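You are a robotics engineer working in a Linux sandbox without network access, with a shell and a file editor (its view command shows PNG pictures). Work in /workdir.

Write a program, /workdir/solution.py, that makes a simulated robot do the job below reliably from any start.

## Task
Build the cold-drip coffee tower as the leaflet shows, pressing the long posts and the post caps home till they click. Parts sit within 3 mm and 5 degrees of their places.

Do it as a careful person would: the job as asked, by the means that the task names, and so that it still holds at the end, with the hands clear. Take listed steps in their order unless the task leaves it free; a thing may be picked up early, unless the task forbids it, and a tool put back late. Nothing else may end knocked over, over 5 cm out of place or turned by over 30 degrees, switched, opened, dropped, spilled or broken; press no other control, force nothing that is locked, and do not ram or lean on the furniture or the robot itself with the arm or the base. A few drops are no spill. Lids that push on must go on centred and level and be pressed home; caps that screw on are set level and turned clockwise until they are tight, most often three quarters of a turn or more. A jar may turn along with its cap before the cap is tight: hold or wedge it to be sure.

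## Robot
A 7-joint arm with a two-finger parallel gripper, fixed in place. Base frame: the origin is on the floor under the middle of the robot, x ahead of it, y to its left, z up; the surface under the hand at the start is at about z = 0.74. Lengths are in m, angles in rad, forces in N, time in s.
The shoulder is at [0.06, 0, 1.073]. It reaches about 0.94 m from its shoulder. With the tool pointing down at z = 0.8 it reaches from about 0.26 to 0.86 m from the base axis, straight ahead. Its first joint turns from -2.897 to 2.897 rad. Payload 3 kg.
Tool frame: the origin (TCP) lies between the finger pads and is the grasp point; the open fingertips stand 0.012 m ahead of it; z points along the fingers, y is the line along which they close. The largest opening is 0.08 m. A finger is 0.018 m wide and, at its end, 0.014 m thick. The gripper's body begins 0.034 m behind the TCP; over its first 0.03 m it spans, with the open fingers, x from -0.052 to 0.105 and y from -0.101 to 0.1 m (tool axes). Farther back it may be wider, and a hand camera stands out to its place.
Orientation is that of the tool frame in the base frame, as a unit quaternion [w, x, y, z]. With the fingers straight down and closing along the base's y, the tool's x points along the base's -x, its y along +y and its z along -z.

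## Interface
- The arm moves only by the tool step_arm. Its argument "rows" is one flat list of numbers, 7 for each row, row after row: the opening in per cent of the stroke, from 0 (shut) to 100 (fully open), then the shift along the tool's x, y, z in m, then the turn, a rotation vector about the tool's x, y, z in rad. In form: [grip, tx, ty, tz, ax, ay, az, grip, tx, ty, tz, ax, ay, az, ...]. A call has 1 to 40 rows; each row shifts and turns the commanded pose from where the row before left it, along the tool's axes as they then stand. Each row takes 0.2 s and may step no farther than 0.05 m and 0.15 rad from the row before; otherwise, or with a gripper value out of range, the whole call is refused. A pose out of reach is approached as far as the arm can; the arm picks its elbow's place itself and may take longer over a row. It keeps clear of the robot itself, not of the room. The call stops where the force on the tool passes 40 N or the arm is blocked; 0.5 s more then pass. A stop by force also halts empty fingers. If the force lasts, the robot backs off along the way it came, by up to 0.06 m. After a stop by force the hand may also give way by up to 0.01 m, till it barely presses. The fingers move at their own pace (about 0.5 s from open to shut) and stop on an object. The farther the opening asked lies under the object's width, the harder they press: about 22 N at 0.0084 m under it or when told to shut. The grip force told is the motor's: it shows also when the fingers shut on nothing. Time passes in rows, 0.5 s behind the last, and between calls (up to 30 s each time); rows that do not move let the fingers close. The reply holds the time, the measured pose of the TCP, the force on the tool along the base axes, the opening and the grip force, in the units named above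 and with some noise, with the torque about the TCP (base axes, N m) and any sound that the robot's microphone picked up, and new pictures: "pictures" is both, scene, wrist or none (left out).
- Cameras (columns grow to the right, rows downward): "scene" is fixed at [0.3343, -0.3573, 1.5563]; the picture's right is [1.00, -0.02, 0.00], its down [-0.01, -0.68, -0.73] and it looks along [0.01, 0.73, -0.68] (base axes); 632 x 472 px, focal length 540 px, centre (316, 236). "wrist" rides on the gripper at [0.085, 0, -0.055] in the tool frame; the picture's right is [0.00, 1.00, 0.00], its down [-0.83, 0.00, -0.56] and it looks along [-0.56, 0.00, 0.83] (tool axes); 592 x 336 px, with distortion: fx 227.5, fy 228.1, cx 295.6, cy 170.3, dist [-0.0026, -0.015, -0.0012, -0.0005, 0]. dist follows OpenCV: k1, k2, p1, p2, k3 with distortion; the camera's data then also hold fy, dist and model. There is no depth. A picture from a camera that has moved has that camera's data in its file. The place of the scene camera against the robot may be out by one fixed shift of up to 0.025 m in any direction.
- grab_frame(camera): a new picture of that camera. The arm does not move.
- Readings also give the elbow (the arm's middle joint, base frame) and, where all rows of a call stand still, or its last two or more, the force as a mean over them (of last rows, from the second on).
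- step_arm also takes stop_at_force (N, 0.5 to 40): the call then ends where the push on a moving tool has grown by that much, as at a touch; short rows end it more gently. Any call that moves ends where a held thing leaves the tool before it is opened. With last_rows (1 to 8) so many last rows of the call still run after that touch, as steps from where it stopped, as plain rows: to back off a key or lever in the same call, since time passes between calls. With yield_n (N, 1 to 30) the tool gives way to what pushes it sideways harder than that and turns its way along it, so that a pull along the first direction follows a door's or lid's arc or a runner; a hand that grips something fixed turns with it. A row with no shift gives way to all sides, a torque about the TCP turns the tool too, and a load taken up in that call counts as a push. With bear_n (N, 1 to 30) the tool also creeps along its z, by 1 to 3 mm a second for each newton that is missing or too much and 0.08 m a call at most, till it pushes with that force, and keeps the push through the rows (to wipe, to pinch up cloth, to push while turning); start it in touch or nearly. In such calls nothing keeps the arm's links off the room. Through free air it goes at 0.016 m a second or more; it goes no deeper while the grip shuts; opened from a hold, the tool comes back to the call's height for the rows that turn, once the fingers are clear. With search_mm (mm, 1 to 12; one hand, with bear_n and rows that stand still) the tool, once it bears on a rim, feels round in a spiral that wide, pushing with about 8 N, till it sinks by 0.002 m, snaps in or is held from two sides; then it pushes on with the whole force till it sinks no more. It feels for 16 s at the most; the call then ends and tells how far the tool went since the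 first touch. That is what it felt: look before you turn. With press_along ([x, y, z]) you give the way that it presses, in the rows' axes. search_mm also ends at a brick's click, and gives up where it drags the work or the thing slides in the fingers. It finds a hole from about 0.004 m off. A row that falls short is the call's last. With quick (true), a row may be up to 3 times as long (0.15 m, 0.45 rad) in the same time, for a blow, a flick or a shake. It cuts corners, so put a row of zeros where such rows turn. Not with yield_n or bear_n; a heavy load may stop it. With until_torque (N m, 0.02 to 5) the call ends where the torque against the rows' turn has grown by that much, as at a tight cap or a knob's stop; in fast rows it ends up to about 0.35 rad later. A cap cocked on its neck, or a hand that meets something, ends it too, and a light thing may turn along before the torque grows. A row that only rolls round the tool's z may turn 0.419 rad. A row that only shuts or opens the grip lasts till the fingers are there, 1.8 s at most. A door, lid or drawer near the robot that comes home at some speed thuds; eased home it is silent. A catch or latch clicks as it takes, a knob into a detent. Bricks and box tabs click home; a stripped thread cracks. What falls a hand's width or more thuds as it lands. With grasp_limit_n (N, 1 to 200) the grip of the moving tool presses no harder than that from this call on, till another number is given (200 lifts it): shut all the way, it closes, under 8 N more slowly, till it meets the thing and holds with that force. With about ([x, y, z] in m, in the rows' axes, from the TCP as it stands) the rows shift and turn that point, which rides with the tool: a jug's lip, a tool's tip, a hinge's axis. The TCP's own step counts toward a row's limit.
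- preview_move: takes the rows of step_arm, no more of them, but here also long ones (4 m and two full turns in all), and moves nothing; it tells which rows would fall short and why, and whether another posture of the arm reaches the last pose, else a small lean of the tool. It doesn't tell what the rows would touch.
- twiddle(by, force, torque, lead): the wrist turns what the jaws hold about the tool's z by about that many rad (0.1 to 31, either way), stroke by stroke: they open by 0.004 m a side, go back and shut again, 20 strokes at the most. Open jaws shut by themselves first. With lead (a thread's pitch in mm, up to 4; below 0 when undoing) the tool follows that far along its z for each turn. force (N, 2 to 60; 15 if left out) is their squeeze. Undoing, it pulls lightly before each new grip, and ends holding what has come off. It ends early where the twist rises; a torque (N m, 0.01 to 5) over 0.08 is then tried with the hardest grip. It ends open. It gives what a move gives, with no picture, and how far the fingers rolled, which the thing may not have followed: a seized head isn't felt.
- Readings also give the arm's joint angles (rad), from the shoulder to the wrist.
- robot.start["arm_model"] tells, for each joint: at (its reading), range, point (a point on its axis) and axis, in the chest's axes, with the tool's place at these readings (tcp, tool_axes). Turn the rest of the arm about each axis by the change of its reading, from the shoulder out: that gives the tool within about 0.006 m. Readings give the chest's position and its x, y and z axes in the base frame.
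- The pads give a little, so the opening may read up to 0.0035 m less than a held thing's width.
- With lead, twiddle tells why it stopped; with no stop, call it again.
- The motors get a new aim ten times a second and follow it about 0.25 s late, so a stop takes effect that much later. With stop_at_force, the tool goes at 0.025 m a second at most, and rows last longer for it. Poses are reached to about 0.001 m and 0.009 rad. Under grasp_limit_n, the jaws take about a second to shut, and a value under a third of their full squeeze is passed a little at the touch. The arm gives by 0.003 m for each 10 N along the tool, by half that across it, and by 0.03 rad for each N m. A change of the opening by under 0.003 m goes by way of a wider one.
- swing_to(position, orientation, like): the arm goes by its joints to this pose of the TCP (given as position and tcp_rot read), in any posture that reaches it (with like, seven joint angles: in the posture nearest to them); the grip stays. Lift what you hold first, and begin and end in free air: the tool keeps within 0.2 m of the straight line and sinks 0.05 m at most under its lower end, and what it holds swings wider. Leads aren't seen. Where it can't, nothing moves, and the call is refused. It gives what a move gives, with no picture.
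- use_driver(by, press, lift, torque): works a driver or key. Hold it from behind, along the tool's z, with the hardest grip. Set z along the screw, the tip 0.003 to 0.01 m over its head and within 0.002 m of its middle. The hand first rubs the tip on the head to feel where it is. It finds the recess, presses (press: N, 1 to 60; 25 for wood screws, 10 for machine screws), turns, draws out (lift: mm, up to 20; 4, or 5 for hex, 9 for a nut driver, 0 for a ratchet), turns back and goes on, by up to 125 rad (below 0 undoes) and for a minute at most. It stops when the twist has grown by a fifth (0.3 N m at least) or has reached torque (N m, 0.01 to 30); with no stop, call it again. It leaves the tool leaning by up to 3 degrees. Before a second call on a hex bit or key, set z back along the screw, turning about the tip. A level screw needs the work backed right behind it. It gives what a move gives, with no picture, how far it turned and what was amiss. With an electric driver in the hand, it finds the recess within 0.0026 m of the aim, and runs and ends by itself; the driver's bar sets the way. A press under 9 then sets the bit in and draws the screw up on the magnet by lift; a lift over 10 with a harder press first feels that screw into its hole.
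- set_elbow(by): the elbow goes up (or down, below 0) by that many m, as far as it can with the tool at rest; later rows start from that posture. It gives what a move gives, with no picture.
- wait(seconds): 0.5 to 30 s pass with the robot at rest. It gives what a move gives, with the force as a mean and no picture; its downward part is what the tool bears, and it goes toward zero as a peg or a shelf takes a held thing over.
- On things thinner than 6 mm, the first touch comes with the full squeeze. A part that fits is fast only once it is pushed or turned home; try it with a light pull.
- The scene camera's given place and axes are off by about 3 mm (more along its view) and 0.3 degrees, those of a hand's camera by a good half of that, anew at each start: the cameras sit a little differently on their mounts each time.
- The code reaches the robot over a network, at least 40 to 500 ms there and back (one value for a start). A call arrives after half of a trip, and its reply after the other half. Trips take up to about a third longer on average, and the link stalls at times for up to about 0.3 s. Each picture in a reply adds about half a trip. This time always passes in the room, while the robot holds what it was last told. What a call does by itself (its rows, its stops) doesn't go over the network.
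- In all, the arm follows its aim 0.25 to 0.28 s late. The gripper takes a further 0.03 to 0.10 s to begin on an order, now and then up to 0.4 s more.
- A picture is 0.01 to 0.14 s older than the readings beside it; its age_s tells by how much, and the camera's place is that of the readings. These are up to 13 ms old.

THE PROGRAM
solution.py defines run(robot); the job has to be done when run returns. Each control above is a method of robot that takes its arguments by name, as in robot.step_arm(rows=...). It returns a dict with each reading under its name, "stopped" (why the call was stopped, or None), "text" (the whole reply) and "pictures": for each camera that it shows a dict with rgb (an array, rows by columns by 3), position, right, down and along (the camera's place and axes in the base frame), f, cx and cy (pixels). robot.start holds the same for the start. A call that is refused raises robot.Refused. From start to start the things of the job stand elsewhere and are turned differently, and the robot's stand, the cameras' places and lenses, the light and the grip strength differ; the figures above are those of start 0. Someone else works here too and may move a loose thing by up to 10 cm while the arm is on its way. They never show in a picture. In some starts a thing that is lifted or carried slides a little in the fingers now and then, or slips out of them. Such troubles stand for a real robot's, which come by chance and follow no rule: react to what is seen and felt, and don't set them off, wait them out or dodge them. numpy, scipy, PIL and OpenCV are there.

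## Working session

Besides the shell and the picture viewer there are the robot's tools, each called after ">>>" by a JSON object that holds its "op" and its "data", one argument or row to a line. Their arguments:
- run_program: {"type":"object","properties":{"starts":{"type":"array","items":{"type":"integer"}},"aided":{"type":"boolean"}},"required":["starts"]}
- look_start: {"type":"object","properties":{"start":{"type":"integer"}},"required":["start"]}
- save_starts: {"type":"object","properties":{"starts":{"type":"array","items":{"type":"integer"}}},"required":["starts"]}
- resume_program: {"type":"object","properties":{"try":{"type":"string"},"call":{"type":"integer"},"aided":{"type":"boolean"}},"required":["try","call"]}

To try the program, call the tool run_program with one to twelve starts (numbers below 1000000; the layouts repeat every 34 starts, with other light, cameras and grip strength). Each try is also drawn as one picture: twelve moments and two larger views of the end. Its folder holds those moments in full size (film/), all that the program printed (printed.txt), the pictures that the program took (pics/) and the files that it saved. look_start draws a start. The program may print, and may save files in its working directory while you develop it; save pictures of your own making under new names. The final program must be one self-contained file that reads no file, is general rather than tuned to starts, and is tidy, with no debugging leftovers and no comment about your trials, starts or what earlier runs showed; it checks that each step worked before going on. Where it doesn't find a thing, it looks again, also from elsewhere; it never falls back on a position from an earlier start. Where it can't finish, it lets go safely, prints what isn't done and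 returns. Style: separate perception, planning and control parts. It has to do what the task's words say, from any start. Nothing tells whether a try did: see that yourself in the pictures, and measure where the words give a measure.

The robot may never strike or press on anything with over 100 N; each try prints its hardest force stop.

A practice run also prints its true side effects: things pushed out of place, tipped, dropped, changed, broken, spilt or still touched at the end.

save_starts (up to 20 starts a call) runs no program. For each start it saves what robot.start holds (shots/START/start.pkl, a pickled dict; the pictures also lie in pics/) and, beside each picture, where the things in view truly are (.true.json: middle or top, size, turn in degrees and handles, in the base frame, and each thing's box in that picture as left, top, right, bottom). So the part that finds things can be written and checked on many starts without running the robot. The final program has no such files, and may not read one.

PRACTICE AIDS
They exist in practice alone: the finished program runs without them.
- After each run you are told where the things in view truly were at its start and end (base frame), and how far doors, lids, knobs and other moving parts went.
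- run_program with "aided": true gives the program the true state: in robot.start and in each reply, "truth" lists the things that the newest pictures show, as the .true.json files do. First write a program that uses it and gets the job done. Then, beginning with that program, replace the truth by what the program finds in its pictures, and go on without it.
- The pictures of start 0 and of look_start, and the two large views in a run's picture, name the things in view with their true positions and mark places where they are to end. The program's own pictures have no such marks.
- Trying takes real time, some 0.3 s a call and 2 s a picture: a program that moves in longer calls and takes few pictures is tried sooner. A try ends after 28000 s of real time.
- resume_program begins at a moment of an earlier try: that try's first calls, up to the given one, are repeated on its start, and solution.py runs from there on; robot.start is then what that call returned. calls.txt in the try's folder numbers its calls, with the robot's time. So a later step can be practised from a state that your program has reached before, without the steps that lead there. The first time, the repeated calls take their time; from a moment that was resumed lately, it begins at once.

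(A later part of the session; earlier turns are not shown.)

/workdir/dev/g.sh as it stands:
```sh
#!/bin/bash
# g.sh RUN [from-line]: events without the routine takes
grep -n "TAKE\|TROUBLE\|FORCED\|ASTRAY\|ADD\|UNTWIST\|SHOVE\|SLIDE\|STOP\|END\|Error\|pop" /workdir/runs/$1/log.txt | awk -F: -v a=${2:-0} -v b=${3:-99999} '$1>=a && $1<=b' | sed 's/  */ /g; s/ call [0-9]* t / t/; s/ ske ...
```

View /workdir/view/a.png

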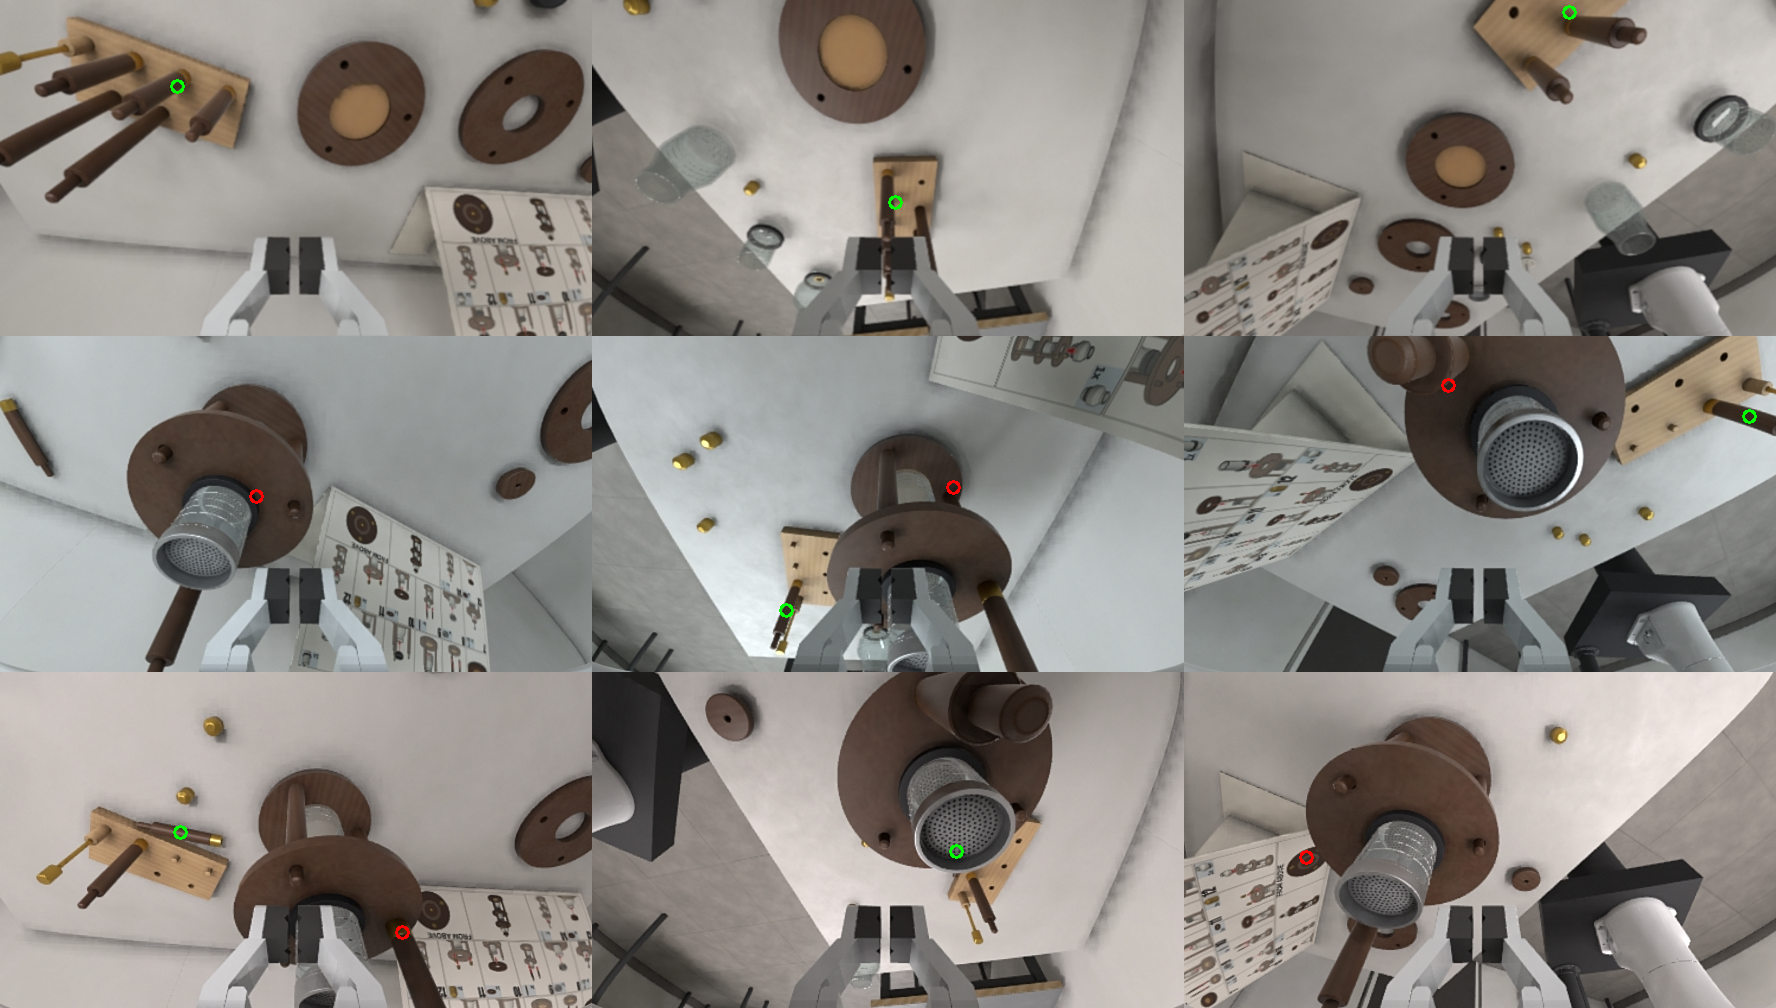

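>>> {"op": "run_program", "data": {
  "starts": [112,113,114,115,116,117,118,119,120,122,126,132]
}}

```text
start 112: the program ran to its end; ended at 1696 s after 566 calls; force stops 0; side effects: none; picture: runs/038_start112/film.png
truly, at the start (base frame, m): tower base middle [0.585, 0.559, 0.751], turned -46.0 degrees; short post middle [0.534, 0.342, 0.822], turned -51.0 degrees; short post middle [0.569, 0.299, 0.822], turned -51.0 degrees; short post middle [0.604, 0.255, 0.822], turned -51.0 degrees; round shelf middle [0.333, 0.662, 0.746], turned -44.0 degrees; round shelf middle [0.065, 0.685, 0.746], turned 131.0 degrees; glass carafe middle [0.51, 0.156, 0.792], turned 132.0 degrees; funnel lid middle [0.24, 0.406, 0.75], turned 30.0 degrees; grounds cylinder middle [0.705, 0.131, 0.777], turned 19.0 degrees; filter disc middle [0.486, 0.467, 0.769], turned 155.0 degrees; shower lid middle [0.163, 0.499, 0.749], turned -75.0 degrees; water flask middle [0.863, 0.234, 0.792], turned -178.0 degrees; flask lid middle [0.185, 0.774, 0.75], turned -89.0 degrees; valve needle middle [0.638, 0.214, 0.807], turned -51.0 degrees; long post middle [0.588, 0.363, 0.839], turned -51.0 degrees; post cap middle [0.408, 0.251, 0.751], turned -146.0 degrees
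truly, at the end (base frame, m): tower base middle [0.585, 0.559, 0.751], turned -46.0 degrees; short post middle [0.632, 0.604, 0.989], turned 43.0 degrees; short post middle [0.521, 0.577, 0.989], turned 34.0 degrees; short post middle [0.6, 0.494, 0.988], turned 73.0 degrees; round shelf middle [0.584, 0.559, 0.918], turned -166.0 degrees; round shelf middle [0.584, 0.559, 1.035], turned 74.0 degrees; glass carafe middle [0.585, 0.558, 0.809], turned 156.0 degrees; funnel lid middle [0.584, 0.558, 0.864], turned -48.0 degrees; grounds cylinder middle [0.584, 0.559, 0.944], turned 20.0 degrees; filter disc middle [0.583, 0.559, 0.943], turned -171.0 degrees; shower lid middle [0.583, 0.559, 0.984], turned -72.0 degrees; water flask middle [0.585, 0.559, 1.078], turned 164.0 degrees; flask lid middle [0.584, 0.559, 1.132], turned -127.0 degrees; valve needle middle [0.638, 0.214, 0.807], turned -51.0 degrees; long post middle [0.632, 0.604, 0.844], turned 24.0 degrees; post cap middle [0.521, 0.577, 1.052], turned -153.0 degrees
Setback: the part slipped out of the fingers.
Setback: the part slipped out of the fingers.
Setback: the part slipped out of the fingers.
Setback: the hand cannot get at the valve needle.
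Setback: the hand cannot get at the valve needle.
Setback: the hand cannot get at the valve needle.
Setback: the hand cannot get at the valve needle.
Setback: the hand cannot get at the valve needle.
Setback: the hand cannot get at the valve needle.
Setback: the hand cannot get at the valve needle.
Setback: the hand cannot get at the valve needle.
Setback: the hand cannot get at the valve needle.
Setback: the hand cannot get at the valve needle.
Setback: the hand cannot get at the valve needle.
Stopped: the arm has no clear way.
Not done: these parts are not in the tower: valve needle.
Not done: a post or a cap was not heard to click home.

start 113: the program ran to its end; ended at 952 s after 403 calls; force stops 0; side effects: none; picture: runs/038_start113/film.png
truly, at the start (base frame, m): tower base middle [0.498, 0.35, 0.751], turned 47.0 degrees; short post middle [0.689, 0.31, 0.822], turned -67.0 degrees; short post middle [0.711, 0.259, 0.822], turned -67.0 degrees; short post middle [0.733, 0.207, 0.822], turned -67.0 degrees; round shelf middle [0.345, 0.47, 0.746], turned -45.0 degrees; round shelf middle [0.166, 0.609, 0.746], turned -20.0 degrees; glass carafe middle [0.592, 0.096, 0.792], turned 157.0 degrees; funnel lid middle [0.198, 0.285, 0.75], turned 135.0 degrees; grounds cylinder middle [0.801, 0.026, 0.777], turned 10.0 degrees; filter disc middle [0.379, 0.246, 0.769], turned -39.0 degrees; shower lid middle [0.147, 0.363, 0.749], turned -65.0 degrees; water flask middle [0.678, -0.141, 0.792], turned 93.0 degrees; flask lid middle [0.26, 0.242, 0.75], turned 43.0 degrees; valve needle middle [0.754, 0.158, 0.807], turned -67.0 degrees; long post middle [0.747, 0.316, 0.839], turned -67.0 degrees; post cap middle [0.617, 0.2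, 0.751], turned 104.0 degrees
truly, at the end (base frame, m): tower base middle [0.498, 0.35, 0.751], turned 47.0 degrees; short post middle [0.45, 0.395, 0.989], turned 37.0 degrees; short post middle [0.482, 0.285, 0.989], turned -104.0 degrees; short post middle [0.562, 0.369, 0.989], turned -3.0 degrees; round shelf middle [0.498, 0.35, 0.918], turned 47.0 degrees; round shelf middle [0.498, 0.349, 1.035], turned -74.0 degrees; glass carafe middle [0.498, 0.35, 0.809], turned 163.0 degrees; grounds cylinder middle [0.498, 0.349, 0.944], turned 77.0 degrees; filter disc middle [0.497, 0.348, 0.943], turned -42.0 degrees; water flask middle [0.499, 0.349, 1.078], turned 140.0 degrees; flask lid middle [0.498, 0.349, 1.132], turned 30.0 degrees; valve needle middle [0.498, 0.348, 1.098], turned -44.0 degrees; long post middle [0.45, 0.395, 0.844], turned -114.0 degrees; post cap middle [0.562, 0.369, 1.052], turned -129.0 degrees; long post middle [0.483, 0.286, 0.844], turned -103.0 degrees; post cap middle [0.482, 0.285, 1.052], turned 122.0 degrees
The tower is built.

start 114: the program ran to its end; ended at 1089 s after 462 calls; force stops 0; side effects: none; picture: runs/038_start114/film.png
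truly, at the start (base frame, m): tower base middle [0.332, 0.403, 0.751], turned -45.0 degrees; short post middle [0.482, 0.316, 0.822], turned -44.0 degrees; short post middle [0.522, 0.277, 0.822], turned -44.0 degrees; short post middle [0.563, 0.238, 0.822], turned -44.0 degrees; round shelf middle [0.23, 0.573, 0.746], turned -40.0 degrees; round shelf middle [-0.028, 0.686, 0.746], turned -71.0 degrees; glass carafe middle [0.428, 0.202, 0.792], turned -110.0 degrees; funnel lid middle [0.179, 0.366, 0.75], turned 68.0 degrees; grounds cylinder middle [0.733, 0.343, 0.777], turned -62.0 degrees; filter disc middle [0.066, 0.813, 0.769], turned 154.0 degrees; shower lid middle [0.06, 0.543, 0.749], turned -45.0 degrees; water flask middle [0.573, 0.093, 0.792], turned -151.0 degrees; flask lid middle [0.173, 0.711, 0.75], turned 127.0 degrees; valve needle middle [0.601, 0.201, 0.807], turned -44.0 degrees; long post middle [0.534, 0.344, 0.839], turned -44.0 degrees; post cap middle [0.42, 0.483, 0.751], turned 130.0 degrees
truly, at the end (base frame, m): tower base middle [0.332, 0.403, 0.751], turned -45.0 degrees; short post middle [0.268, 0.42, 0.989], turned -96.0 degrees; short post middle [0.379, 0.449, 0.989], turned 35.0 degrees; short post middle [0.349, 0.339, 0.989], turned 74.0 degrees; round shelf middle [0.332, 0.403, 0.918], turned -45.0 degrees; round shelf middle [0.332, 0.403, 1.035], turned -45.0 degrees; glass carafe middle [0.331, 0.403, 0.809], turned -95.0 degrees; funnel lid middle [0.331, 0.403, 0.864], turned -167.0 degrees; grounds cylinder middle [0.332, 0.402, 0.944], turned -17.0 degrees; filter disc middle [0.332, 0.4, 0.943], turned 119.0 degrees; shower lid middle [0.333, 0.403, 0.984], turned -120.0 degrees; water flask middle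 [0.332, 0.401, 1.078], turned -126.0 degrees; flask lid middle [0.331, 0.401, 1.132], turned 100.0 degrees; valve needle middle [0.33, 0.402, 1.098], turned -6.0 degrees; long post middle [0.268, 0.421, 0.844], turned 35.0 degrees; post cap middle [0.349, 0.339, 1.052], turned 115.0 degrees
The tower is built.

start 115: the program ran to its end; ended at 1026 s after 436 calls; force stops 0; side effects: none; picture: runs/038_start115/film.png
truly, at the start (base frame, m): tower base middle [0.461, -0.455, 0.751], turned -63.0 degrees; short post middle [0.31, -0.622, 0.822], turned -134.0 degrees; short post middle [0.271, -0.662, 0.822], turned -134.0 degrees; short post middle [0.232, -0.703, 0.822], turned -134.0 degrees; round shelf middle [0.591, -0.293, 0.746], turned -135.0 degrees; round shelf middle [0.702, -0.052, 0.746], turned -48.0 degrees; glass carafe middle [0.235, -0.504, 0.792], turned 168.0 degrees; funnel lid middle [0.257, -0.358, 0.75], turned -17.0 degrees; grounds cylinder middle [0.154, -0.41, 0.777], turned 140.0 degrees; filter disc middle [0.315, -0.221, 0.769], turned -152.0 degrees; shower lid middle [0.526, -0.163, 0.749], turned 118.0 degrees; water flask middle [0.074, -0.66, 0.792], turned -175.0 degrees; flask lid middle [0.822, -0.139, 0.75], turned -165.0 degrees; valve needle middle [0.195, -0.741, 0.807], turned -134.0 degrees; long post middle [0.338, -0.674, 0.839], turned -134.0 degrees; post cap middle [0.35, -0.325, 0.751], turned 56.0 degrees
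truly, at the end (base frame, m): tower base middle [0.461, -0.455, 0.751], turned -63.0 degrees; short post middle [0.52, -0.425, 0.989], turned -63.0 degrees; short post middle [0.405, -0.419, 0.989], turned -63.0 degrees; round shelf middle [0.461, -0.454, 0.918], turned 177.0 degrees; round shelf middle [0.46, -0.454, 1.035], turned -64.0 degrees; glass carafe middle [0.461, -0.454, 0.809], turned 145.0 degrees; funnel lid middle [0.461, -0.454, 0.864], turned 120.0 degrees; grounds cylinder middle [0.46, -0.454, 0.944], turned 157.0 degrees; filter disc middle [0.46, -0.455, 0.943], turned -166.0 degrees; shower lid middle [0.46, -0.454, 0.984], turned 75.0 degrees; water flask middle [0.46, -0.454, 1.078], turned -147.0 degrees; flask lid middle [0.459, -0.454, 1.132], turned -156.0 degrees; valve needle middle [0.458, -0.454, 1.098], turned -104.0 degrees; long post middle [0.52, -0.425, 0.844], turned -73.0 degrees; post cap middle [0.457, -0.52, 1.052], turned 103.0 degrees; long post middle [0.406, -0.419, 0.844], turned -73.0 degrees
The tower is built.

start 116: the program ran to its end; ended at 1106 s after 466 calls; force stops 0; side effects: none; picture: runs/038_start116/film.png
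truly, at the start (base frame, m): tower base middle [0.431, 0.474, 0.751], turned 178.0 degrees; short post middle [0.6, 0.346, 0.822], turned -62.0 degrees; short post middle [0.626, 0.296, 0.822], turned -62.0 degrees; short post middle [0.652, 0.247, 0.822], turned -62.0 degrees; round shelf middle [0.246, 0.63, 0.746], turned -39.0 degrees; round shelf middle [0.014, 0.72, 0.746], turned -149.0 degrees; glass carafe middle [0.399, 0.233, 0.792], turned 30.0 degrees; funnel lid middle [0.204, 0.339, 0.75], turned -34.0 degrees; grounds cylinder middle [0.498, 0.129, 0.777], turned 57.0 degrees; filter disc middle [0.122, 0.556, 0.769], turned -67.0 degrees; shower lid middle [0.076, 0.479, 0.749], turned -17.0 degrees; water flask middle [0.548, 0.022, 0.792], turned -45.0 degrees; flask lid middle [0.202, 0.798, 0.75], turned -66.0 degrees; valve needle middle [0.677, 0.2, 0.807], turned -62.0 degrees; long post middle [0.658, 0.356, 0.839], turned -62.0 degrees; post cap middle [0.337, 0.338, 0.751], turned -92.0 degrees
truly, at the end (base frame, m): tower base middle [0.431, 0.474, 0.751], turned 178.0 degrees; short post middle [0.375, 0.509, 0.989], turned -103.0 degrees; short post middle [0.489, 0.504, 0.989], turned -112.0 degrees; short post middle [0.428, 0.407, 0.989], turned 48.0 degrees; round shelf middle [0.431, 0.475, 0.918], turned -62.0 degrees; round shelf middle [0.431, 0.474, 1.035], turned 177.0 degrees; glass carafe middle [0.43, 0.475, 0.809], turned 28.0 degrees; funnel lid middle [0.431, 0.474, 0.864], turned 55.0 degrees; grounds cylinder middle [0.43, 0.474, 0.944], turned 145.0 degrees; filter disc middle [0.428, 0.472, 0.943], turned -99.0 degrees; shower lid middle [0.431, 0.474, 0.984], turned -60.0 degrees; water flask middle [0.431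, 0.475, 1.078], turned 3.0 degrees; flask lid middle [0.432, 0.473, 1.132], turned -88.0 degrees; valve needle middle [0.432, 0.473, 1.098], turned -29.0 degrees; long post middle [0.375, 0.509, 0.844], turned -102.0 degrees; post cap middle [0.49, 0.504, 1.052], turned -74.0 degrees
Setback: the part slipped out of the fingers.
The tower is built.

start 117: the program ran to its end; ended at 1151 s after 495 calls; force stops 0; side effects: none; picture: runs/038_start117/film.png
truly, at the start (base frame, m): tower base middle [0.31, 0.385, 0.751], turned -53.0 degrees; short post middle [0.549, 0.356, 0.822], turned -66.0 degrees; short post middle [0.572, 0.305, 0.822], turned -66.0 degrees; short post middle [0.595, 0.254, 0.822], turned -66.0 degrees; round shelf middle [0.223, 0.59, 0.746], turned -45.0 degrees; round shelf middle [-0.066, 0.633, 0.746], turned 45.0 degrees; glass carafe middle [0.356, 0.165, 0.792], turned -34.0 degrees; funnel lid middle [0.463, 0.476, 0.75], turned 67.0 degrees; grounds cylinder middle [0.408, 0.266, 0.777], turned -128.0 degrees; filter disc middle [0.112, 0.358, 0.769], turned -70.0 degrees; shower lid middle [0.207, 0.287, 0.749], turned -127.0 degrees; water flask middle [0.534, 0.089, 0.792], turned 17.0 degrees; flask lid middle [0.059, 0.741, 0.75], turned 9.0 degrees; valve needle middle [0.617, 0.206, 0.807], turned -66.0 degrees; long post middle [0.607, 0.363, 0.839], turned -66.0 degrees; post cap middle [0.485, 0.374, 0.751], turned 22.0 degrees
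truly, at the end (base frame, m): tower base middle [0.31, 0.385, 0.751], turned -53.0 degrees; short post middle [0.249, 0.41, 0.989], turned -93.0 degrees; short post middle [0.319, 0.319, 0.989], turned -83.0 degrees; short post middle [0.362, 0.424, 0.989], turned -122.0 degrees; round shelf middle [0.31, 0.384, 0.918], turned -52.0 degrees; round shelf middle [0.309, 0.385, 1.035], turned 68.0 degrees; glass carafe middle [0.31, 0.384, 0.809], turned -36.0 degrees; funnel lid middle [0.31, 0.384, 0.864], turned 35.0 degrees; grounds cylinder middle [0.309, 0.383, 0.944], turned -160.0 degrees; filter disc middle [0.308, 0.382, 0.943], turned -63.0 degrees; shower lid middle [0.309, 0.383, 0.984], turned -109.0 degrees; water flask middle [0.309, 0.386, 1.078], turned 65.0 degrees; flask lid middle [0.308, 0.386, 1.132], turned -22.0 degrees; valve needle middle [0.308, 0.386, 1.098], turned -33.0 degrees; long post middle [0.249, 0.41, 0.844], turned -93.0 degrees; post cap middle [0.318, 0.319, 1.052], turned 110.0 degrees
Setback: the post cap is not where it was.
The tower is built.

start 118: the program ran to its end; ended at 1290 s after 527 calls; force stops 0; side effects: none; picture: runs/038_start118/film.png
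truly, at the start (base frame, m): tower base middle [0.577, 0.509, 0.751], turned 146.0 degrees; short post middle [0.505, 0.262, 0.822], turned -40.0 degrees; short post middle [0.547, 0.225, 0.822], turned -40.0 degrees; short post middle [0.59, 0.189, 0.822], turned -40.0 degrees; round shelf middle [0.297, 0.591, 0.746], turned -46.0 degrees; round shelf middle [-0.004, 0.646, 0.746], turned 121.0 degrees; glass carafe middle [0.466, 0.152, 0.792], turned 76.0 degrees; funnel lid middle [0.245, 0.331, 0.75], turned 138.0 degrees; grounds cylinder middle [0.642, 0.009, 0.777], turned -171.0 degrees; filter disc middle [0.253, 0.437, 0.769], turned 135.0 degrees; shower lid middle [0.14, 0.524, 0.749], turned 25.0 degrees; water flask middle [0.744, 0.111, 0.792], turned -65.0 degrees; flask lid middle [0.228, 0.746, 0.75], turned -129.0 degrees; long post middle [0.555, 0.292, 0.839], turned -40.0 degrees; post cap middle [0.333, 0.363, 0.751], turned 21.0 degrees; long post middle [0.6, 0.254, 0.839], turned -40.0 degrees
truly, at the end (base frame, m): tower base middle [0.577, 0.509, 0.751], turned 146.0 degrees; short post middle [0.548, 0.569, 0.989], turned 26.0 degrees; short post middle [0.541, 0.454, 0.989], turned 36.0 degrees; round shelf middle [0.577, 0.509, 0.918], turned -93.0 degrees; round shelf middle [0.577, 0.51, 1.035], turned 27.0 degrees; glass carafe middle [0.578, 0.51, 0.809], turned 162.0 degrees; funnel lid middle [0.579, 0.51, 0.864], turned 74.0 degrees; grounds cylinder middle [0.576, 0.509, 0.944], turned -86.0 degrees; filter disc middle [0.577, 0.507, 0.943], turned 111.0 degrees; shower lid middle [0.576, 0.509, 0.984], turned -19.0 degrees; water flask middle [0.576, 0.509, 1.078], turned -41.0 degrees; flask lid middle [0.576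, 0.508, 1.132], turned -152.0 degrees; valve needle middle [0.576, 0.507, 1.098], turned 24.0 degrees; long post middle [0.548, 0.569, 0.844], turned 16.0 degrees; post cap middle [0.548, 0.569, 1.052], turned 4.0 degrees; long post middle [0.643, 0.505, 0.844], turned -14.0 degrees
Setback: the fingers did not get hold of the grounds cylinder.
The tower is built.

start 119: the program ran to its end; ended at 971 s after 441 calls; force stops 0; side effects: none; picture: runs/038_start119/film.png
truly, at the start (base frame, m): tower base middle [0.449, 0.483, 0.751], turned -47.0 degrees; short post middle [0.553, 0.396, 0.822], turned -42.0 degrees; short post middle [0.595, 0.359, 0.822], turned -42.0 degrees; short post middle [0.637, 0.322, 0.822], turned -42.0 degrees; round shelf middle [0.315, 0.673, 0.746], turned -45.0 degrees; round shelf middle [0.022, 0.75, 0.746], turned 7.0 degrees; glass carafe middle [0.335, 0.265, 0.792], turned -56.0 degrees; funnel lid middle [0.092, 0.5, 0.75], turned 60.0 degrees; grounds cylinder middle [0.582, 0.128, 0.777], turned 163.0 degrees; filter disc middle [0.226, 0.301, 0.769], turned -61.0 degrees; shower lid middle [0.231, 0.409, 0.749], turned -42.0 degrees; water flask middle [0.733, 0.096, 0.792], turned 104.0 degrees; flask lid middle [0.229, 0.824, 0.75], turned 80.0 degrees; valve needle middle [0.677, 0.286, 0.807], turned -42.0 degrees; long post middle [0.604, 0.426, 0.839], turned -42.0 degrees; post cap middle [0.268, 0.557, 0.751], turned 41.0 degrees
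truly, at the end (base frame, m): tower base middle [0.449, 0.483, 0.751], turned -47.0 degrees; short post middle [0.386, 0.502, 0.989], turned -96.0 degrees; short post middle [0.497, 0.528, 0.989], turned -107.0 degrees; short post middle [0.464, 0.419, 0.989], turned 74.0 degrees; round shelf middle [0.45, 0.483, 0.918], turned -46.0 degrees; round shelf middle [0.449, 0.483, 1.035], turned 73.0 degrees; glass carafe middle [0.449, 0.482, 0.809], turned -52.0 degrees; grounds cylinder middle [0.449, 0.483, 0.944], turned -133.0 degrees; filter disc middle [0.448, 0.483, 0.943], turned -67.0 degrees; shower lid middle [0.449, 0.483, 0.984], turned -68.0 degrees; water flask middle [0.449, 0.484, 1.078], turned 147.0 degrees; flask lid middle [0.449, 0.484, 1.132], turned 76.0 degrees; valve needle middle [0.448, 0.485, 1.098], turned -17.0 degrees; long post middle [0.386, 0.502, 0.844], turned 23.0 degrees; post cap middle [0.464, 0.419, 1.052], turned 44.0 degrees; long post middle [0.497, 0.528, 0.844], turned 23.0 degrees
The tower is built.

start 120: the program ran to its end; ended at 1008 s after 457 calls; force stops 0; side effects: none; picture: runs/038_start120/film.png
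truly, at the start (base frame, m): tower base middle [0.579, 0.097, 0.751], turned -8.0 degrees; short post middle [0.645, -0.092, 0.822], turned -110.0 degrees; short post middle [0.626, -0.145, 0.822], turned -110.0 degrees; short post middle [0.606, -0.198, 0.822], turned -110.0 degrees; round shelf middle [0.539, 0.322, 0.746], turned -85.0 degrees; round shelf middle [0.456, 0.58, 0.746], turned -50.0 degrees; glass carafe middle [0.477, -0.077, 0.792], turned -9.0 degrees; funnel lid middle [0.425, 0.039, 0.75], turned 134.0 degrees; grounds cylinder middle [0.48, -0.212, 0.777], turned 79.0 degrees; filter disc middle [0.384, 0.381, 0.769], turned -29.0 degrees; shower lid middle [0.402, 0.141, 0.749], turned -2.0 degrees; water flask middle [0.564, -0.408, 0.792], turned -171.0 degrees; flask lid middle [0.634, 0.558, 0.75], turned 79.0 degrees; valve needle middle [0.588, -0.247, 0.807], turned -110.0 degrees; long post middle [0.691, -0.129, 0.839], turned -110.0 degrees; post cap middle [0.374, 0.308, 0.751], turned -86.0 degrees
truly, at the end (base frame, m): tower base middle [0.579, 0.097, 0.751], turned -8.0 degrees; short post middle [0.588, 0.162, 0.989], turned -147.0 degrees; short post middle [0.518, 0.072, 0.989], turned -147.0 degrees; short post middle [0.631, 0.057, 0.989], turned 174.0 degrees; round shelf middle [0.579, 0.097, 0.918], turned -127.0 degrees; round shelf middle [0.579, 0.097, 1.035], turned -128.0 degrees; glass carafe middle [0.578, 0.098, 0.809], turned -57.0 degrees; grounds cylinder middle [0.579, 0.096, 0.944], turned 93.0 degrees; filter disc middle [0.578, 0.094, 0.943], turned -67.0 degrees; water flask middle [0.578, 0.098, 1.078], turned -118.0 degrees; flask lid middle [0.579, 0.099, 1.132], turned 53.0 degrees; valve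 needle middle [0.579, 0.099, 1.098], turned -77.0 degrees; long post middle [0.588, 0.163, 0.844], turned -148.0 degrees; post cap middle [0.518, 0.072, 1.052], turned -93.0 degrees; long post middle [0.518, 0.072, 0.844], turned -148.0 degrees; post cap middle [0.631, 0.057, 1.052], turned -150.0 degrees
The tower is built.

start 122: the program ran to its end; ended at 1225 s after 527 calls; force stops 0; side effects: none; picture: runs/038_start122/film.png
truly, at the start (base frame, m): tower base middle [0.486, 0.539, 0.751], turned -46.0 degrees; short post middle [0.613, 0.343, 0.822], turned -10.0 degrees; short post middle [0.669, 0.334, 0.822], turned -10.0 degrees; short post middle [0.724, 0.325, 0.822], turned -10.0 degrees; round shelf middle [0.311, 0.644, 0.746], turned -47.0 degrees; round shelf middle [0.005, 0.711, 0.746], turned -39.0 degrees; glass carafe middle [0.538, 0.288, 0.792], turned 128.0 degrees; funnel lid middle [0.12, 0.609, 0.75], turned -34.0 degrees; grounds cylinder middle [0.343, 0.3, 0.777], turned 179.0 degrees; filter disc middle [0.239, 0.533, 0.769], turned -49.0 degrees; shower lid middle [0.108, 0.5, 0.749], turned 113.0 degrees; water flask middle [0.641, 0.082, 0.792], turned -41.0 degrees; flask lid middle [0.214, 0.796, 0.75], turned 72.0 degrees; valve needle middle [0.776, 0.316, 0.807], turned -10.0 degrees; long post middle [0.64, 0.396, 0.839], turned -10.0 degrees; post cap middle [0.366, 0.45, 0.751], turned 155.0 degrees
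truly, at the end (base frame, m): tower base middle [0.486, 0.539, 0.751], turned -46.0 degrees; short post middle [0.422, 0.558, 0.989], turned 43.0 degrees; short post middle [0.534, 0.585, 0.989], turned 43.0 degrees; short post middle [0.502, 0.475, 0.989], turned 83.0 degrees; round shelf middle [0.486, 0.539, 0.918], turned -47.0 degrees; round shelf middle [0.486, 0.539, 1.035], turned -47.0 degrees; glass carafe middle [0.486, 0.539, 0.809], turned 171.0 degrees; grounds cylinder middle [0.485, 0.538, 0.944], turned -157.0 degrees; filter disc middle [0.484, 0.537, 0.943], turned -66.0 degrees; shower lid middle [0.485, 0.539, 0.984], turned 57.0 degrees; water flask middle [0.486, 0.538, 1.078], turned 3.0 degrees; flask lid middle [0.486, 0.539, 1.132], turned 46.0 degrees; valve needle middle [0.486, 0.54, 1.098], turned 24.0 degrees; long post middle [0.422, 0.558, 0.844], turned 23.0 degrees; post cap middle [0.534, 0.585, 1.052], turned 179.0 degrees; long post middle [0.534, 0.585, 0.844], turned 23.0 degrees
Setback: the round shelf is not where it was.
The tower is built.

start 126: the program ran to its end; ended at 1196 s after 523 calls; force stops 0; side effects: none; picture: runs/038_start126/film.png
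truly, at the start (base frame, m): tower base middle [0.55, 0.079, 0.751], turned -158.0 degrees; short post middle [0.658, -0.092, 0.822], turned -86.0 degrees; short post middle [0.663, -0.148, 0.822], turned -86.0 degrees; short post middle [0.667, -0.204, 0.822], turned -86.0 degrees; round shelf middle [0.643, 0.371, 0.746], turned -81.0 degrees; round shelf middle [0.437, 0.525, 0.746], turned -86.0 degrees; glass carafe middle [0.511, -0.107, 0.792], turned 91.0 degrees; funnel lid middle [0.366, 0.053, 0.75], turned 3.0 degrees; grounds cylinder middle [0.552, -0.246, 0.777], turned 18.0 degrees; filter disc middle [0.386, 0.19, 0.769], turned -13.0 degrees; shower lid middle [0.46, 0.273, 0.749], turned 63.0 degrees; water flask middle [0.382, -0.357, 0.792], turned 171.0 degrees; flask lid middle [0.662, 0.55, 0.75], turned -133.0 degrees; valve needle middle [0.671, -0.257, 0.807], turned -86.0 degrees; long post middle [0.715, -0.106, 0.839], turned -86.0 degrees; post cap middle [0.426, -0.076, 0.751], turned -31.0 degrees
truly, at the end (base frame, m): tower base middle [0.55, 0.079, 0.751], turned -158.0 degrees; short post middle [0.484, 0.088, 0.989], turned -149.0 degrees; short post middle [0.591, 0.131, 0.989], turned -18.0 degrees; round shelf middle [0.55, 0.079, 0.918], turned -158.0 degrees; round shelf middle [0.55, 0.079, 1.035], turned -158.0 degrees; glass carafe middle [0.548, 0.079, 0.809], turned 13.0 degrees; funnel lid middle [0.549, 0.08, 0.864], turned 154.0 degrees; grounds cylinder middle [0.549, 0.079, 0.944], turned 47.0 degrees; filter disc middle [0.548, 0.079, 0.943], turned 0.0 degrees; shower lid middle [0.549, 0.079, 0.984], turned 4.0 degrees; water flask middle [0.55, 0.079, 1.078], turned -125.0 degrees; flask lid middle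 [0.551, 0.079, 1.132], turned -164.0 degrees; valve needle middle [0.552, 0.079, 1.098], turned -47.0 degrees; long post middle [0.484, 0.089, 0.844], turned -19.0 degrees; post cap middle [0.591, 0.131, 1.052], turned -29.0 degrees; long post middle [0.591, 0.131, 0.844], turned -38.0 degrees
The tower is built.

start 132: the program ran to its end; ended at 1163 s after 518 calls; force stops 0; side effects: none; picture: runs/038_start132/film.png
truly, at the start (base frame, m): tower base middle [0.372, 0.354, 0.751], turned -51.0 degrees; short post middle [0.53, 0.296, 0.822], turned -36.0 degrees; short post middle [0.575, 0.263, 0.822], turned -36.0 degrees; short post middle [0.621, 0.23, 0.822], turned -36.0 degrees; round shelf middle [0.258, 0.555, 0.746], turned -45.0 degrees; round shelf middle [-0.009, 0.593, 0.746], turned 148.0 degrees; glass carafe middle [0.41, 0.163, 0.792], turned -45.0 degrees; funnel lid middle [0.441, 0.499, 0.75], turned -134.0 degrees; grounds cylinder middle [0.53, 0.076, 0.777], turned -91.0 degrees; filter disc middle [0.247, 0.197, 0.769], turned -126.0 degrees; shower lid middle [0.057, 0.422, 0.749], turned -65.0 degrees; water flask middle [0.646, -0.076, 0.792], turned -94.0 degrees; flask lid middle [0.158, 0.707, 0.75], turned -69.0 degrees; valve needle middle [0.664, 0.199, 0.807], turned -36.0 degrees; long post middle [0.578, 0.33, 0.839], turned -36.0 degrees; post cap middle [0.337, 0.205, 0.751], turned -102.0 degrees
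truly, at the end (base frame, m): tower base middle [0.372, 0.354, 0.751], turned -51.0 degrees; short post middle [0.31, 0.377, 0.989], turned -101.0 degrees; short post middle [0.423, 0.396, 0.989], turned 19.0 degrees; short post middle [0.383, 0.288, 0.989], turned 73.0 degrees; round shelf middle [0.373, 0.355, 0.918], turned -51.0 degrees; round shelf middle [0.372, 0.353, 1.035], turned 69.0 degrees; glass carafe middle [0.373, 0.354, 0.809], turned -66.0 degrees; funnel lid middle [0.373, 0.354, 0.864], turned -154.0 degrees; grounds cylinder middle [0.372, 0.353, 0.944], turned -32.0 degrees; filter disc middle [0.372, 0.353, 0.943], turned -97.0 degrees; shower lid middle [0.371, 0.354, 0.984], turned -115.0 degrees; water flask middle [0.372, 0.353, 1.078], turned -35.0 degrees; flask lid middle [0.373, 0.353, 1.132], turned -79.0 degrees; valve needle middle [0.373, 0.353, 1.098], turned -3.0 degrees; long post middle [0.311, 0.377, 0.844], turned 29.0 degrees; post cap middle [0.423, 0.396, 1.052], turned -93.0 degrees
The tower is built.
```

```bash
cd /workdir; ls runs/038_start112 | grep -v "^v[0-9]"; dev/g.sh 038_start112 | cut -c1-150 | head -70
```

```text
calls.txt
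film
film.png
log.txt
pics
printed.txt
solution.py
state_end.pkl
3:TAKE long post t107 at [589.7 364.3 5. ] lean 0 pitch 20->20 turn -65->-3 hold 165 cost 3.9 goal [633.9 605.4 12.5]
22:TAKE long post t180 at [627.6 317.8 5. ] turn -50->2 hold 165 cost 1.5 goal [522.4 578.9 12.5]
41:TAKE long post t223 at [665.5 271.3 5. ] turn 5->41 hold 165 cost 1.3 goal [601.6 496.1 12.5]
60:TAKE glass carafe t269 at [511.5 157.2 0. ] turn 1->-3 hold 91 cost 22.0 goal [586.1 560.1 18.7]
75:TAKE funnel lid t313 at [242. 407.7 0. ] turn -46->-3 hold 9 cost 18.7 goal [586.3 559.4 115.7]
78: STOP call 134 ['position: [0.2423, 0.4067, 0.7906]', 'contact_force: [0.2, -0.3, 0.0]', 'mean force: [-0.13, -0.05, -0.08]', 'grip_width: 0.0', 'g
79: !! part slipped out of the fingers @ 134
83: ASTRAY funnel lid v40 [240.2 412.3 0. ] lean 0 to 0
84:TAKE funnel lid t383 at [240.3 412.3 0. ] turn 54->-3 hold 9 cost 18.7 goal [586.3 559.4 115.7]
98:TAKE round shelf t428 at [334.4 663.3 0. ] turn 13->-93 hold -56 cost 0.8 goal [585.7 559.4 174. ]
105: STOP call 172 ['position: [0.4259, 0.6364, 0.9432]', 'contact_force: [0.9, -0.4, 0.1]', 'grip_width: 0.0', 'gripper_force: 28.2', 'joint angles: 
106: !! part slipped out of the fingers @ 172
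110: ASTRAY round shelf v52 [333.6 664. 0. ] lean 0 to 0
111:TAKE round shelf t500 at [333.7 664. 0. ] turn 12->-93 hold -56 cost 0.8 goal [585.7 559.4 174. ]
127:TAKE grounds cylinder t545 at [706.5 132.2 0. ] turn -22->-3 hold 58 cost 0.5 goal [585.8 559.6 168. ]
134: STOP call 213 ['position: [0.6877, 0.1991, 0.9614]', 'contact_force: [-0.6, 2.4, 0.2]', 'grip_width: 0.0004', 'gripper_force: 28.8', 'joint angle
135: !! part slipped out of the fingers @ 213
139: ASTRAY grounds cylinder v61 [725.7 182.5 37.1] lean 98 to 69
140: ASTRAY grounds cylinder v64 [725.4 182.5 37.3] lean 98 to 69
141: ADD grounds cylinder [725.4 182.5 37.3] lean 98 to 69
142:TAKE water flask t637 at [864.7 234.6 0. ] lean 0 pitch 20->20 turn 4->-44 hold 90 cost 3.0 goal [309. 517. 0.]
153: ADD water flask [307.4 517.5 0. ] lean 0 to 0
154:TAKE grounds cylinder t679 at [725.4 182.5 37.3] lean 98 pitch -10->-2 turn 49->-72 hold 58 cost 20.0 goal [546.3 165.3 34. ] lean 90
165: ADD grounds cylinder [547.4 164.9 34. ] lean 90 to -60
168: ASTRAY grounds cylinder v73 [538.5 157.7 35.3] lean 96 to -48
169: ASTRAY grounds cylinder v76 [538.5 157.8 35.6] lean 96 to -48
170: ADD grounds cylinder [538.5 157.8 35.6] lean 96 to -48
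172:TAKE grounds cylinder t781 at [538.5 157.8 35.6] lean 96 pitch -48->48 turn -59->55 hold 58 cost 18.8 goal [597. 101. 0.]
183: ADD grounds cylinder [597. 101.5 0. ] lean 0 to 0
186: ASTRAY grounds cylinder v85 [598. 102.2 0. ] lean 0 to 0
187:TAKE grounds cylinder t871 at [598.1 102.1 0. ] turn 19->-3 hold 58 cost 0.5 goal [585.8 559.6 168. ]
202:TAKE filter disc t918 at [488.1 467.3 0. ] lean 0 pitch 20->20 turn -38->-3 hold 51 cost 8.1 goal [585.3 559.9 192. ]
218:TAKE shower lid t960 at [164. 500.8 0. ] turn -38->-3 hold 8 cost 2.4 goal [584.5 559.5 236. ]
232:TAKE short post t1002 at [534.9 342.9 18. ] lean 0 pitch 20->20 turn -87->-3 hold 108 cost 3.6 goal [632.6 605.5 185.7]
247:TAKE short post t1039 at [570.3 299.7 18. ] turn -61->2 hold 108 cost 1.1 goal [521.1 577.6 185.7]
261:TAKE short post t1078 at [605.5 256.1 18. ] turn -66->41 hold 108 cost 1.1 goal [601. 495.5 185.7]
273: HEARD pop net 2 call 403 F [-0.6 0. -0.5] z 304.1
277:TAKE round shelf t1120 at [ 66.8 686.1 0. ] turn -67->-82 hold -56 cost 0.7 goal [585.6 559.1 291.3]
292:TAKE post cap t1170 at [347.8 408. 0. ] lean 0 pitch 20->20 turn 75->7 hold 3 cost 11.1 goal [633.1 605.2 301.5]
307:TAKE post cap t1218 at [333.8 346.9 0. ] turn 28->50 hold 3 cost 6.6 goal [599.3 495.2 301.5]
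322:TAKE post cap t1262 at [409. 252.2 0. ] turn 4->-17 hold 3 cost 6.4 goal [521.1 577.1 301.5]
362:TAKE water flask t1387 at [307.4 517.5 0. ] lean 0 pitch 10->10 turn -4->-4 hold 90 cost 1.0 goal [585.3 559.9 287.2]
377:TAKE flask lid t1428 at [186. 774.4 0. ] lean 0 pitch 10->10 turn -1->-4 hold 9 cost 3.2 goal [585.3 560.6 383.8]
388: HEARD pop net 5 call 553 F [ 1.5 0.5 -0.6] z 406.5
392: SHOVE valve needle [638.8 215.3 4. ] lean 0 to 0 slot
393: !! hand cannot get at the valve needle @ 556
397: SHOVE valve needle [638.8 215.3 4. ] lean 0 to 0 slot
398: !! hand cannot get at the valve needle @ 557
402: SHOVE valve needle [638.8 215.3 4. ] lean 0 to 0 slot
403: !! hand cannot get at the valve needle @ 558
407: SHOVE valve needle [638.8 215.3 4. ] lean 0 to 0 slot
408: !! hand cannot get at the valve needle @ 559
412: SHOVE valve needle [638.8 215.3 4. ] lean 0 to 0 slot
413: !! hand cannot get at the valve needle @ 560
417: SHOVE valve needle [638.8 215.3 4. ] lean 0 to 0 slot
418: !! hand cannot get at the valve needle @ 561
422: SHOVE valve needle [638.8 215.3 4. ] lean 0 to 0 slot
423: !! hand cannot get at the valve needle @ 562
427: SHOVE valve needle [638.8 215.3 4. ] lean 0 to 0 slot
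428: !! hand cannot get at the valve needle @ 563
432: SHOVE valve needle [638.8 215.3 4. ] lean 0 to 0 slot
433: !! hand cannot get at the valve needle @ 564
437: SHOVE valve needle [638.8 215.3 4. ] lean 0 to 0 slot
438: !! hand cannot get at the valve needle @ 565
442: SHOVE valve needle [638.8 215.3 4. ] lean 0 to 0 slot
443: !! hand cannot get at the valve needle @ 566
445: !! arm has no clear way @ 566
446:END cpu 390 s, t 1696, calls 567, tower 19, clicks 5
```

```bash
cd /workdir && sed -n '261,276p;322,398p' runs/038_start112/log.txt | grep -v "inhand\|settle" | cut -c1-190
```

```text
TAKE short post call 386 t 1078 at [605.5 256.1  18. ] lean 0 pitch 0->0 turn -66->41 hold 108 skew 0 cost 1.1 goal [601.  495.5 185.7] lean 0
    v108 locate short post [0.7 0.1 0. ] sup 0.89 n 112
    v109 slide [ 0. -0. -1.]
    feel 0 mm 8.0 N free F [-0.1 -0.1 -0.4] w 9.3 foot [607.1 257.2  48.7]
    v110 locate tower12 [ 0.2  0.2 -2.6] sup 0.85 n 525
    feel -15 mm 3.5 N free F [ 0.1 -1.1 -0.4] w 9.3 foot [601.6 495.7 200.2]
      HEARD  pop net 2 call 403 F [-0.6  0.  -0.5] z 304.1
    feel -14 mm 3.5 N free F [-0.6  0.  -0.5] w 9.3 foot [601.5 495.2 185.2]
    v111 locate short post [ 0.4 -1.5  0. ] sup 0.82 n 71
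    v111 locate tower13 [ 0.3 -0.3  2.1] sup 0.82 n 619
TAKE post cap call 460 t 1262 at [409.  252.2   0. ] lean 0 pitch 0->0 turn 4->-17 hold 3 skew 0 cost 6.4 goal [521.1 577.1 301.5] lean 0
    v124 locate post cap [0.1 0.4 0. ] sup 1.00 n 59
    feel 0 mm 8.0 N free F [-0.1 -0.  -0.3] w 18.7 foot [409.  252.7  30.1]
    v126 locate tower16 [  0.4   0.1 -12.6] sup 0.86 n 500
    feel -17 mm 3.5 N free F [ 0.3 -1.2 -0.5] w 18.7 foot [522.1 578.  315.1]
      HEARD  snap net 5 call 475 F [ 0.8 -0.1 -1.2] z 315.8
    feel -18 mm 3.5 N touch F [ 0.8 -0.1 -1.2] w 18.7 foot [522.5 578.9 301.5]
    v127 locate post cap [-0.1  0.2  0. ] sup 0.76 n 29
    v127 locate tower17 [ 0.2  0.4 -5.4] sup 0.86 n 540
  PRESS post cap [521.6 578.2 323.5] [3.5]
    feel -20 mm 3.5 N touch F [ 0.5 -0.1  1. ] w 0.0 tip [521.8 578.3 323.5]
  PRESS post cap [600.7 495.4 323.5] [3.5]
    feel -19 mm 3.5 N touch F [-0.4  0.1  0.5] w 0.0 tip [599.5 495.8 323.4]
  PRESS post cap [632.6 604.6 323.5] [3.5]
    feel -19 mm 3.5 N touch F [-0.5 -0.1  1.5] w 0.0 tip [632.4 604.5 325.7]
  PRESS post cap [521.6 578.2 323.5] [8]
    feel -18 mm 8.0 N touch F [-0.3 -0.5  0.5] w 0.0 tip [521.8 578.7 323.5]
  PRESS post cap [600.7 495.4 323.5] [8]
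    feel -18 mm 8.0 N touch F [-0.2 -0.2  0.6] w 0.0 tip [601.1 495.7 323.6]
  PRESS post cap [632.6 604.6 323.5] [8]
    feel -19 mm 8.0 N touch F [ 0.9 -0.8  0.8] w 0.0 tip [632.2 603.8 325.4]
  PRESS post cap [521.6 578.2 323.5] [3.5]
    feel -19 mm 3.5 N touch F [ 0.  -0.5  1.1] w 0.0 tip [521.5 578.6 323.6]
  PRESS post cap [600.7 495.4 323.5] [3.5]
      HEARD  snap net 6 call 517 F [ 0.4 -0.4  1.1] z 335.7
    feel -18 mm 3.5 N touch F [ 0.4 -0.4  1.1] w 0.0 tip [600.8 495.4 323.7]
TAKE water flask call 518 t 1387 at [307.4 517.5   0. ] lean 0 pitch 10->10 turn -4->-4 hold 90 skew 0 cost 1.0 goal [585.3 559.9 287.2] lean 0
    v128 locate water flask [ 1.   0.3 -0. ] sup 0.75 n 400
    v129 slide [-0.2  0.  -0.9]
    feel 0 mm 8.0 N free F [-0.1  0.1 -1.7] w 53.7 foot [308.3 517.3  30.3]
    v130 locate tower17 [ -0.5  -0.  -10.5] sup 0.80 n 366
    feel -32 mm 3.5 N free F [ 0.3  0.9 -1.8] w 53.7 foot [585.2 559.3 303.4]
    feel -17 mm 3.5 N free F [ 0.7  0.4 -2.7] w 53.7 foot [585.  560.3 287.1]
    v131 locate water flask [0.5 0.7 0. ] sup 0.54 n 344
    v131 locate tower18 [-0.  -0.1  0.6] sup 0.58 n 741
TAKE flask lid call 536 t 1428 at [186.  774.4   0. ] lean 0 pitch 10->10 turn -1->-4 hold 9 skew 0 cost 3.2 goal [585.3 560.6 383.8] lean 0
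    v132 locate flask lid [-0.4  0.9  0. ] sup 0.92 n 169
    feel 0 mm 8.0 N free F [-0.1 -0.1 -0.2] w 57.1 foot [186.  776.1  30.3]
    v134 locate tower18 [0.1 0.3 1.7] sup 0.67 n 660
    feel -16 mm 3.5 N free F [ 0.1  0.2 -0.8] w 57.1 foot [586.7 560.5 393. ]
      HEARD  pop net 5 call 553 F [ 1.5  0.5 -0.6] z 406.5
    feel -9 mm 3.5 N free F [ 1.5  0.5 -0.6] w 57.1 foot [585.3 561.6 384.6]
    v135 locate flask lid [-0.5 -0.   0. ] sup 0.92 n 170
    v135 locate tower19 [-0.1 -0.3 -0.6] sup 0.61 n 745
  SHOVE valve needle [638.8 215.3   4. ] lean 0 to 0 slot
  TROUBLE ('the hand cannot get at the valve needle',) call 556
    feel 0 mm 12.0 N free F [ 0.  -0.1 -0.1] w 64.7 tip [585.1 561.6 416.5]
  CHECK views [136] at [638.8 215.3  67.7] missing []
  take_in 1 views; missing []
  SHOVE valve needle [638.8 215.3   4. ] lean 0 to 0 slot
  TROUBLE ('the hand cannot get at the valve needle',) call 557
```

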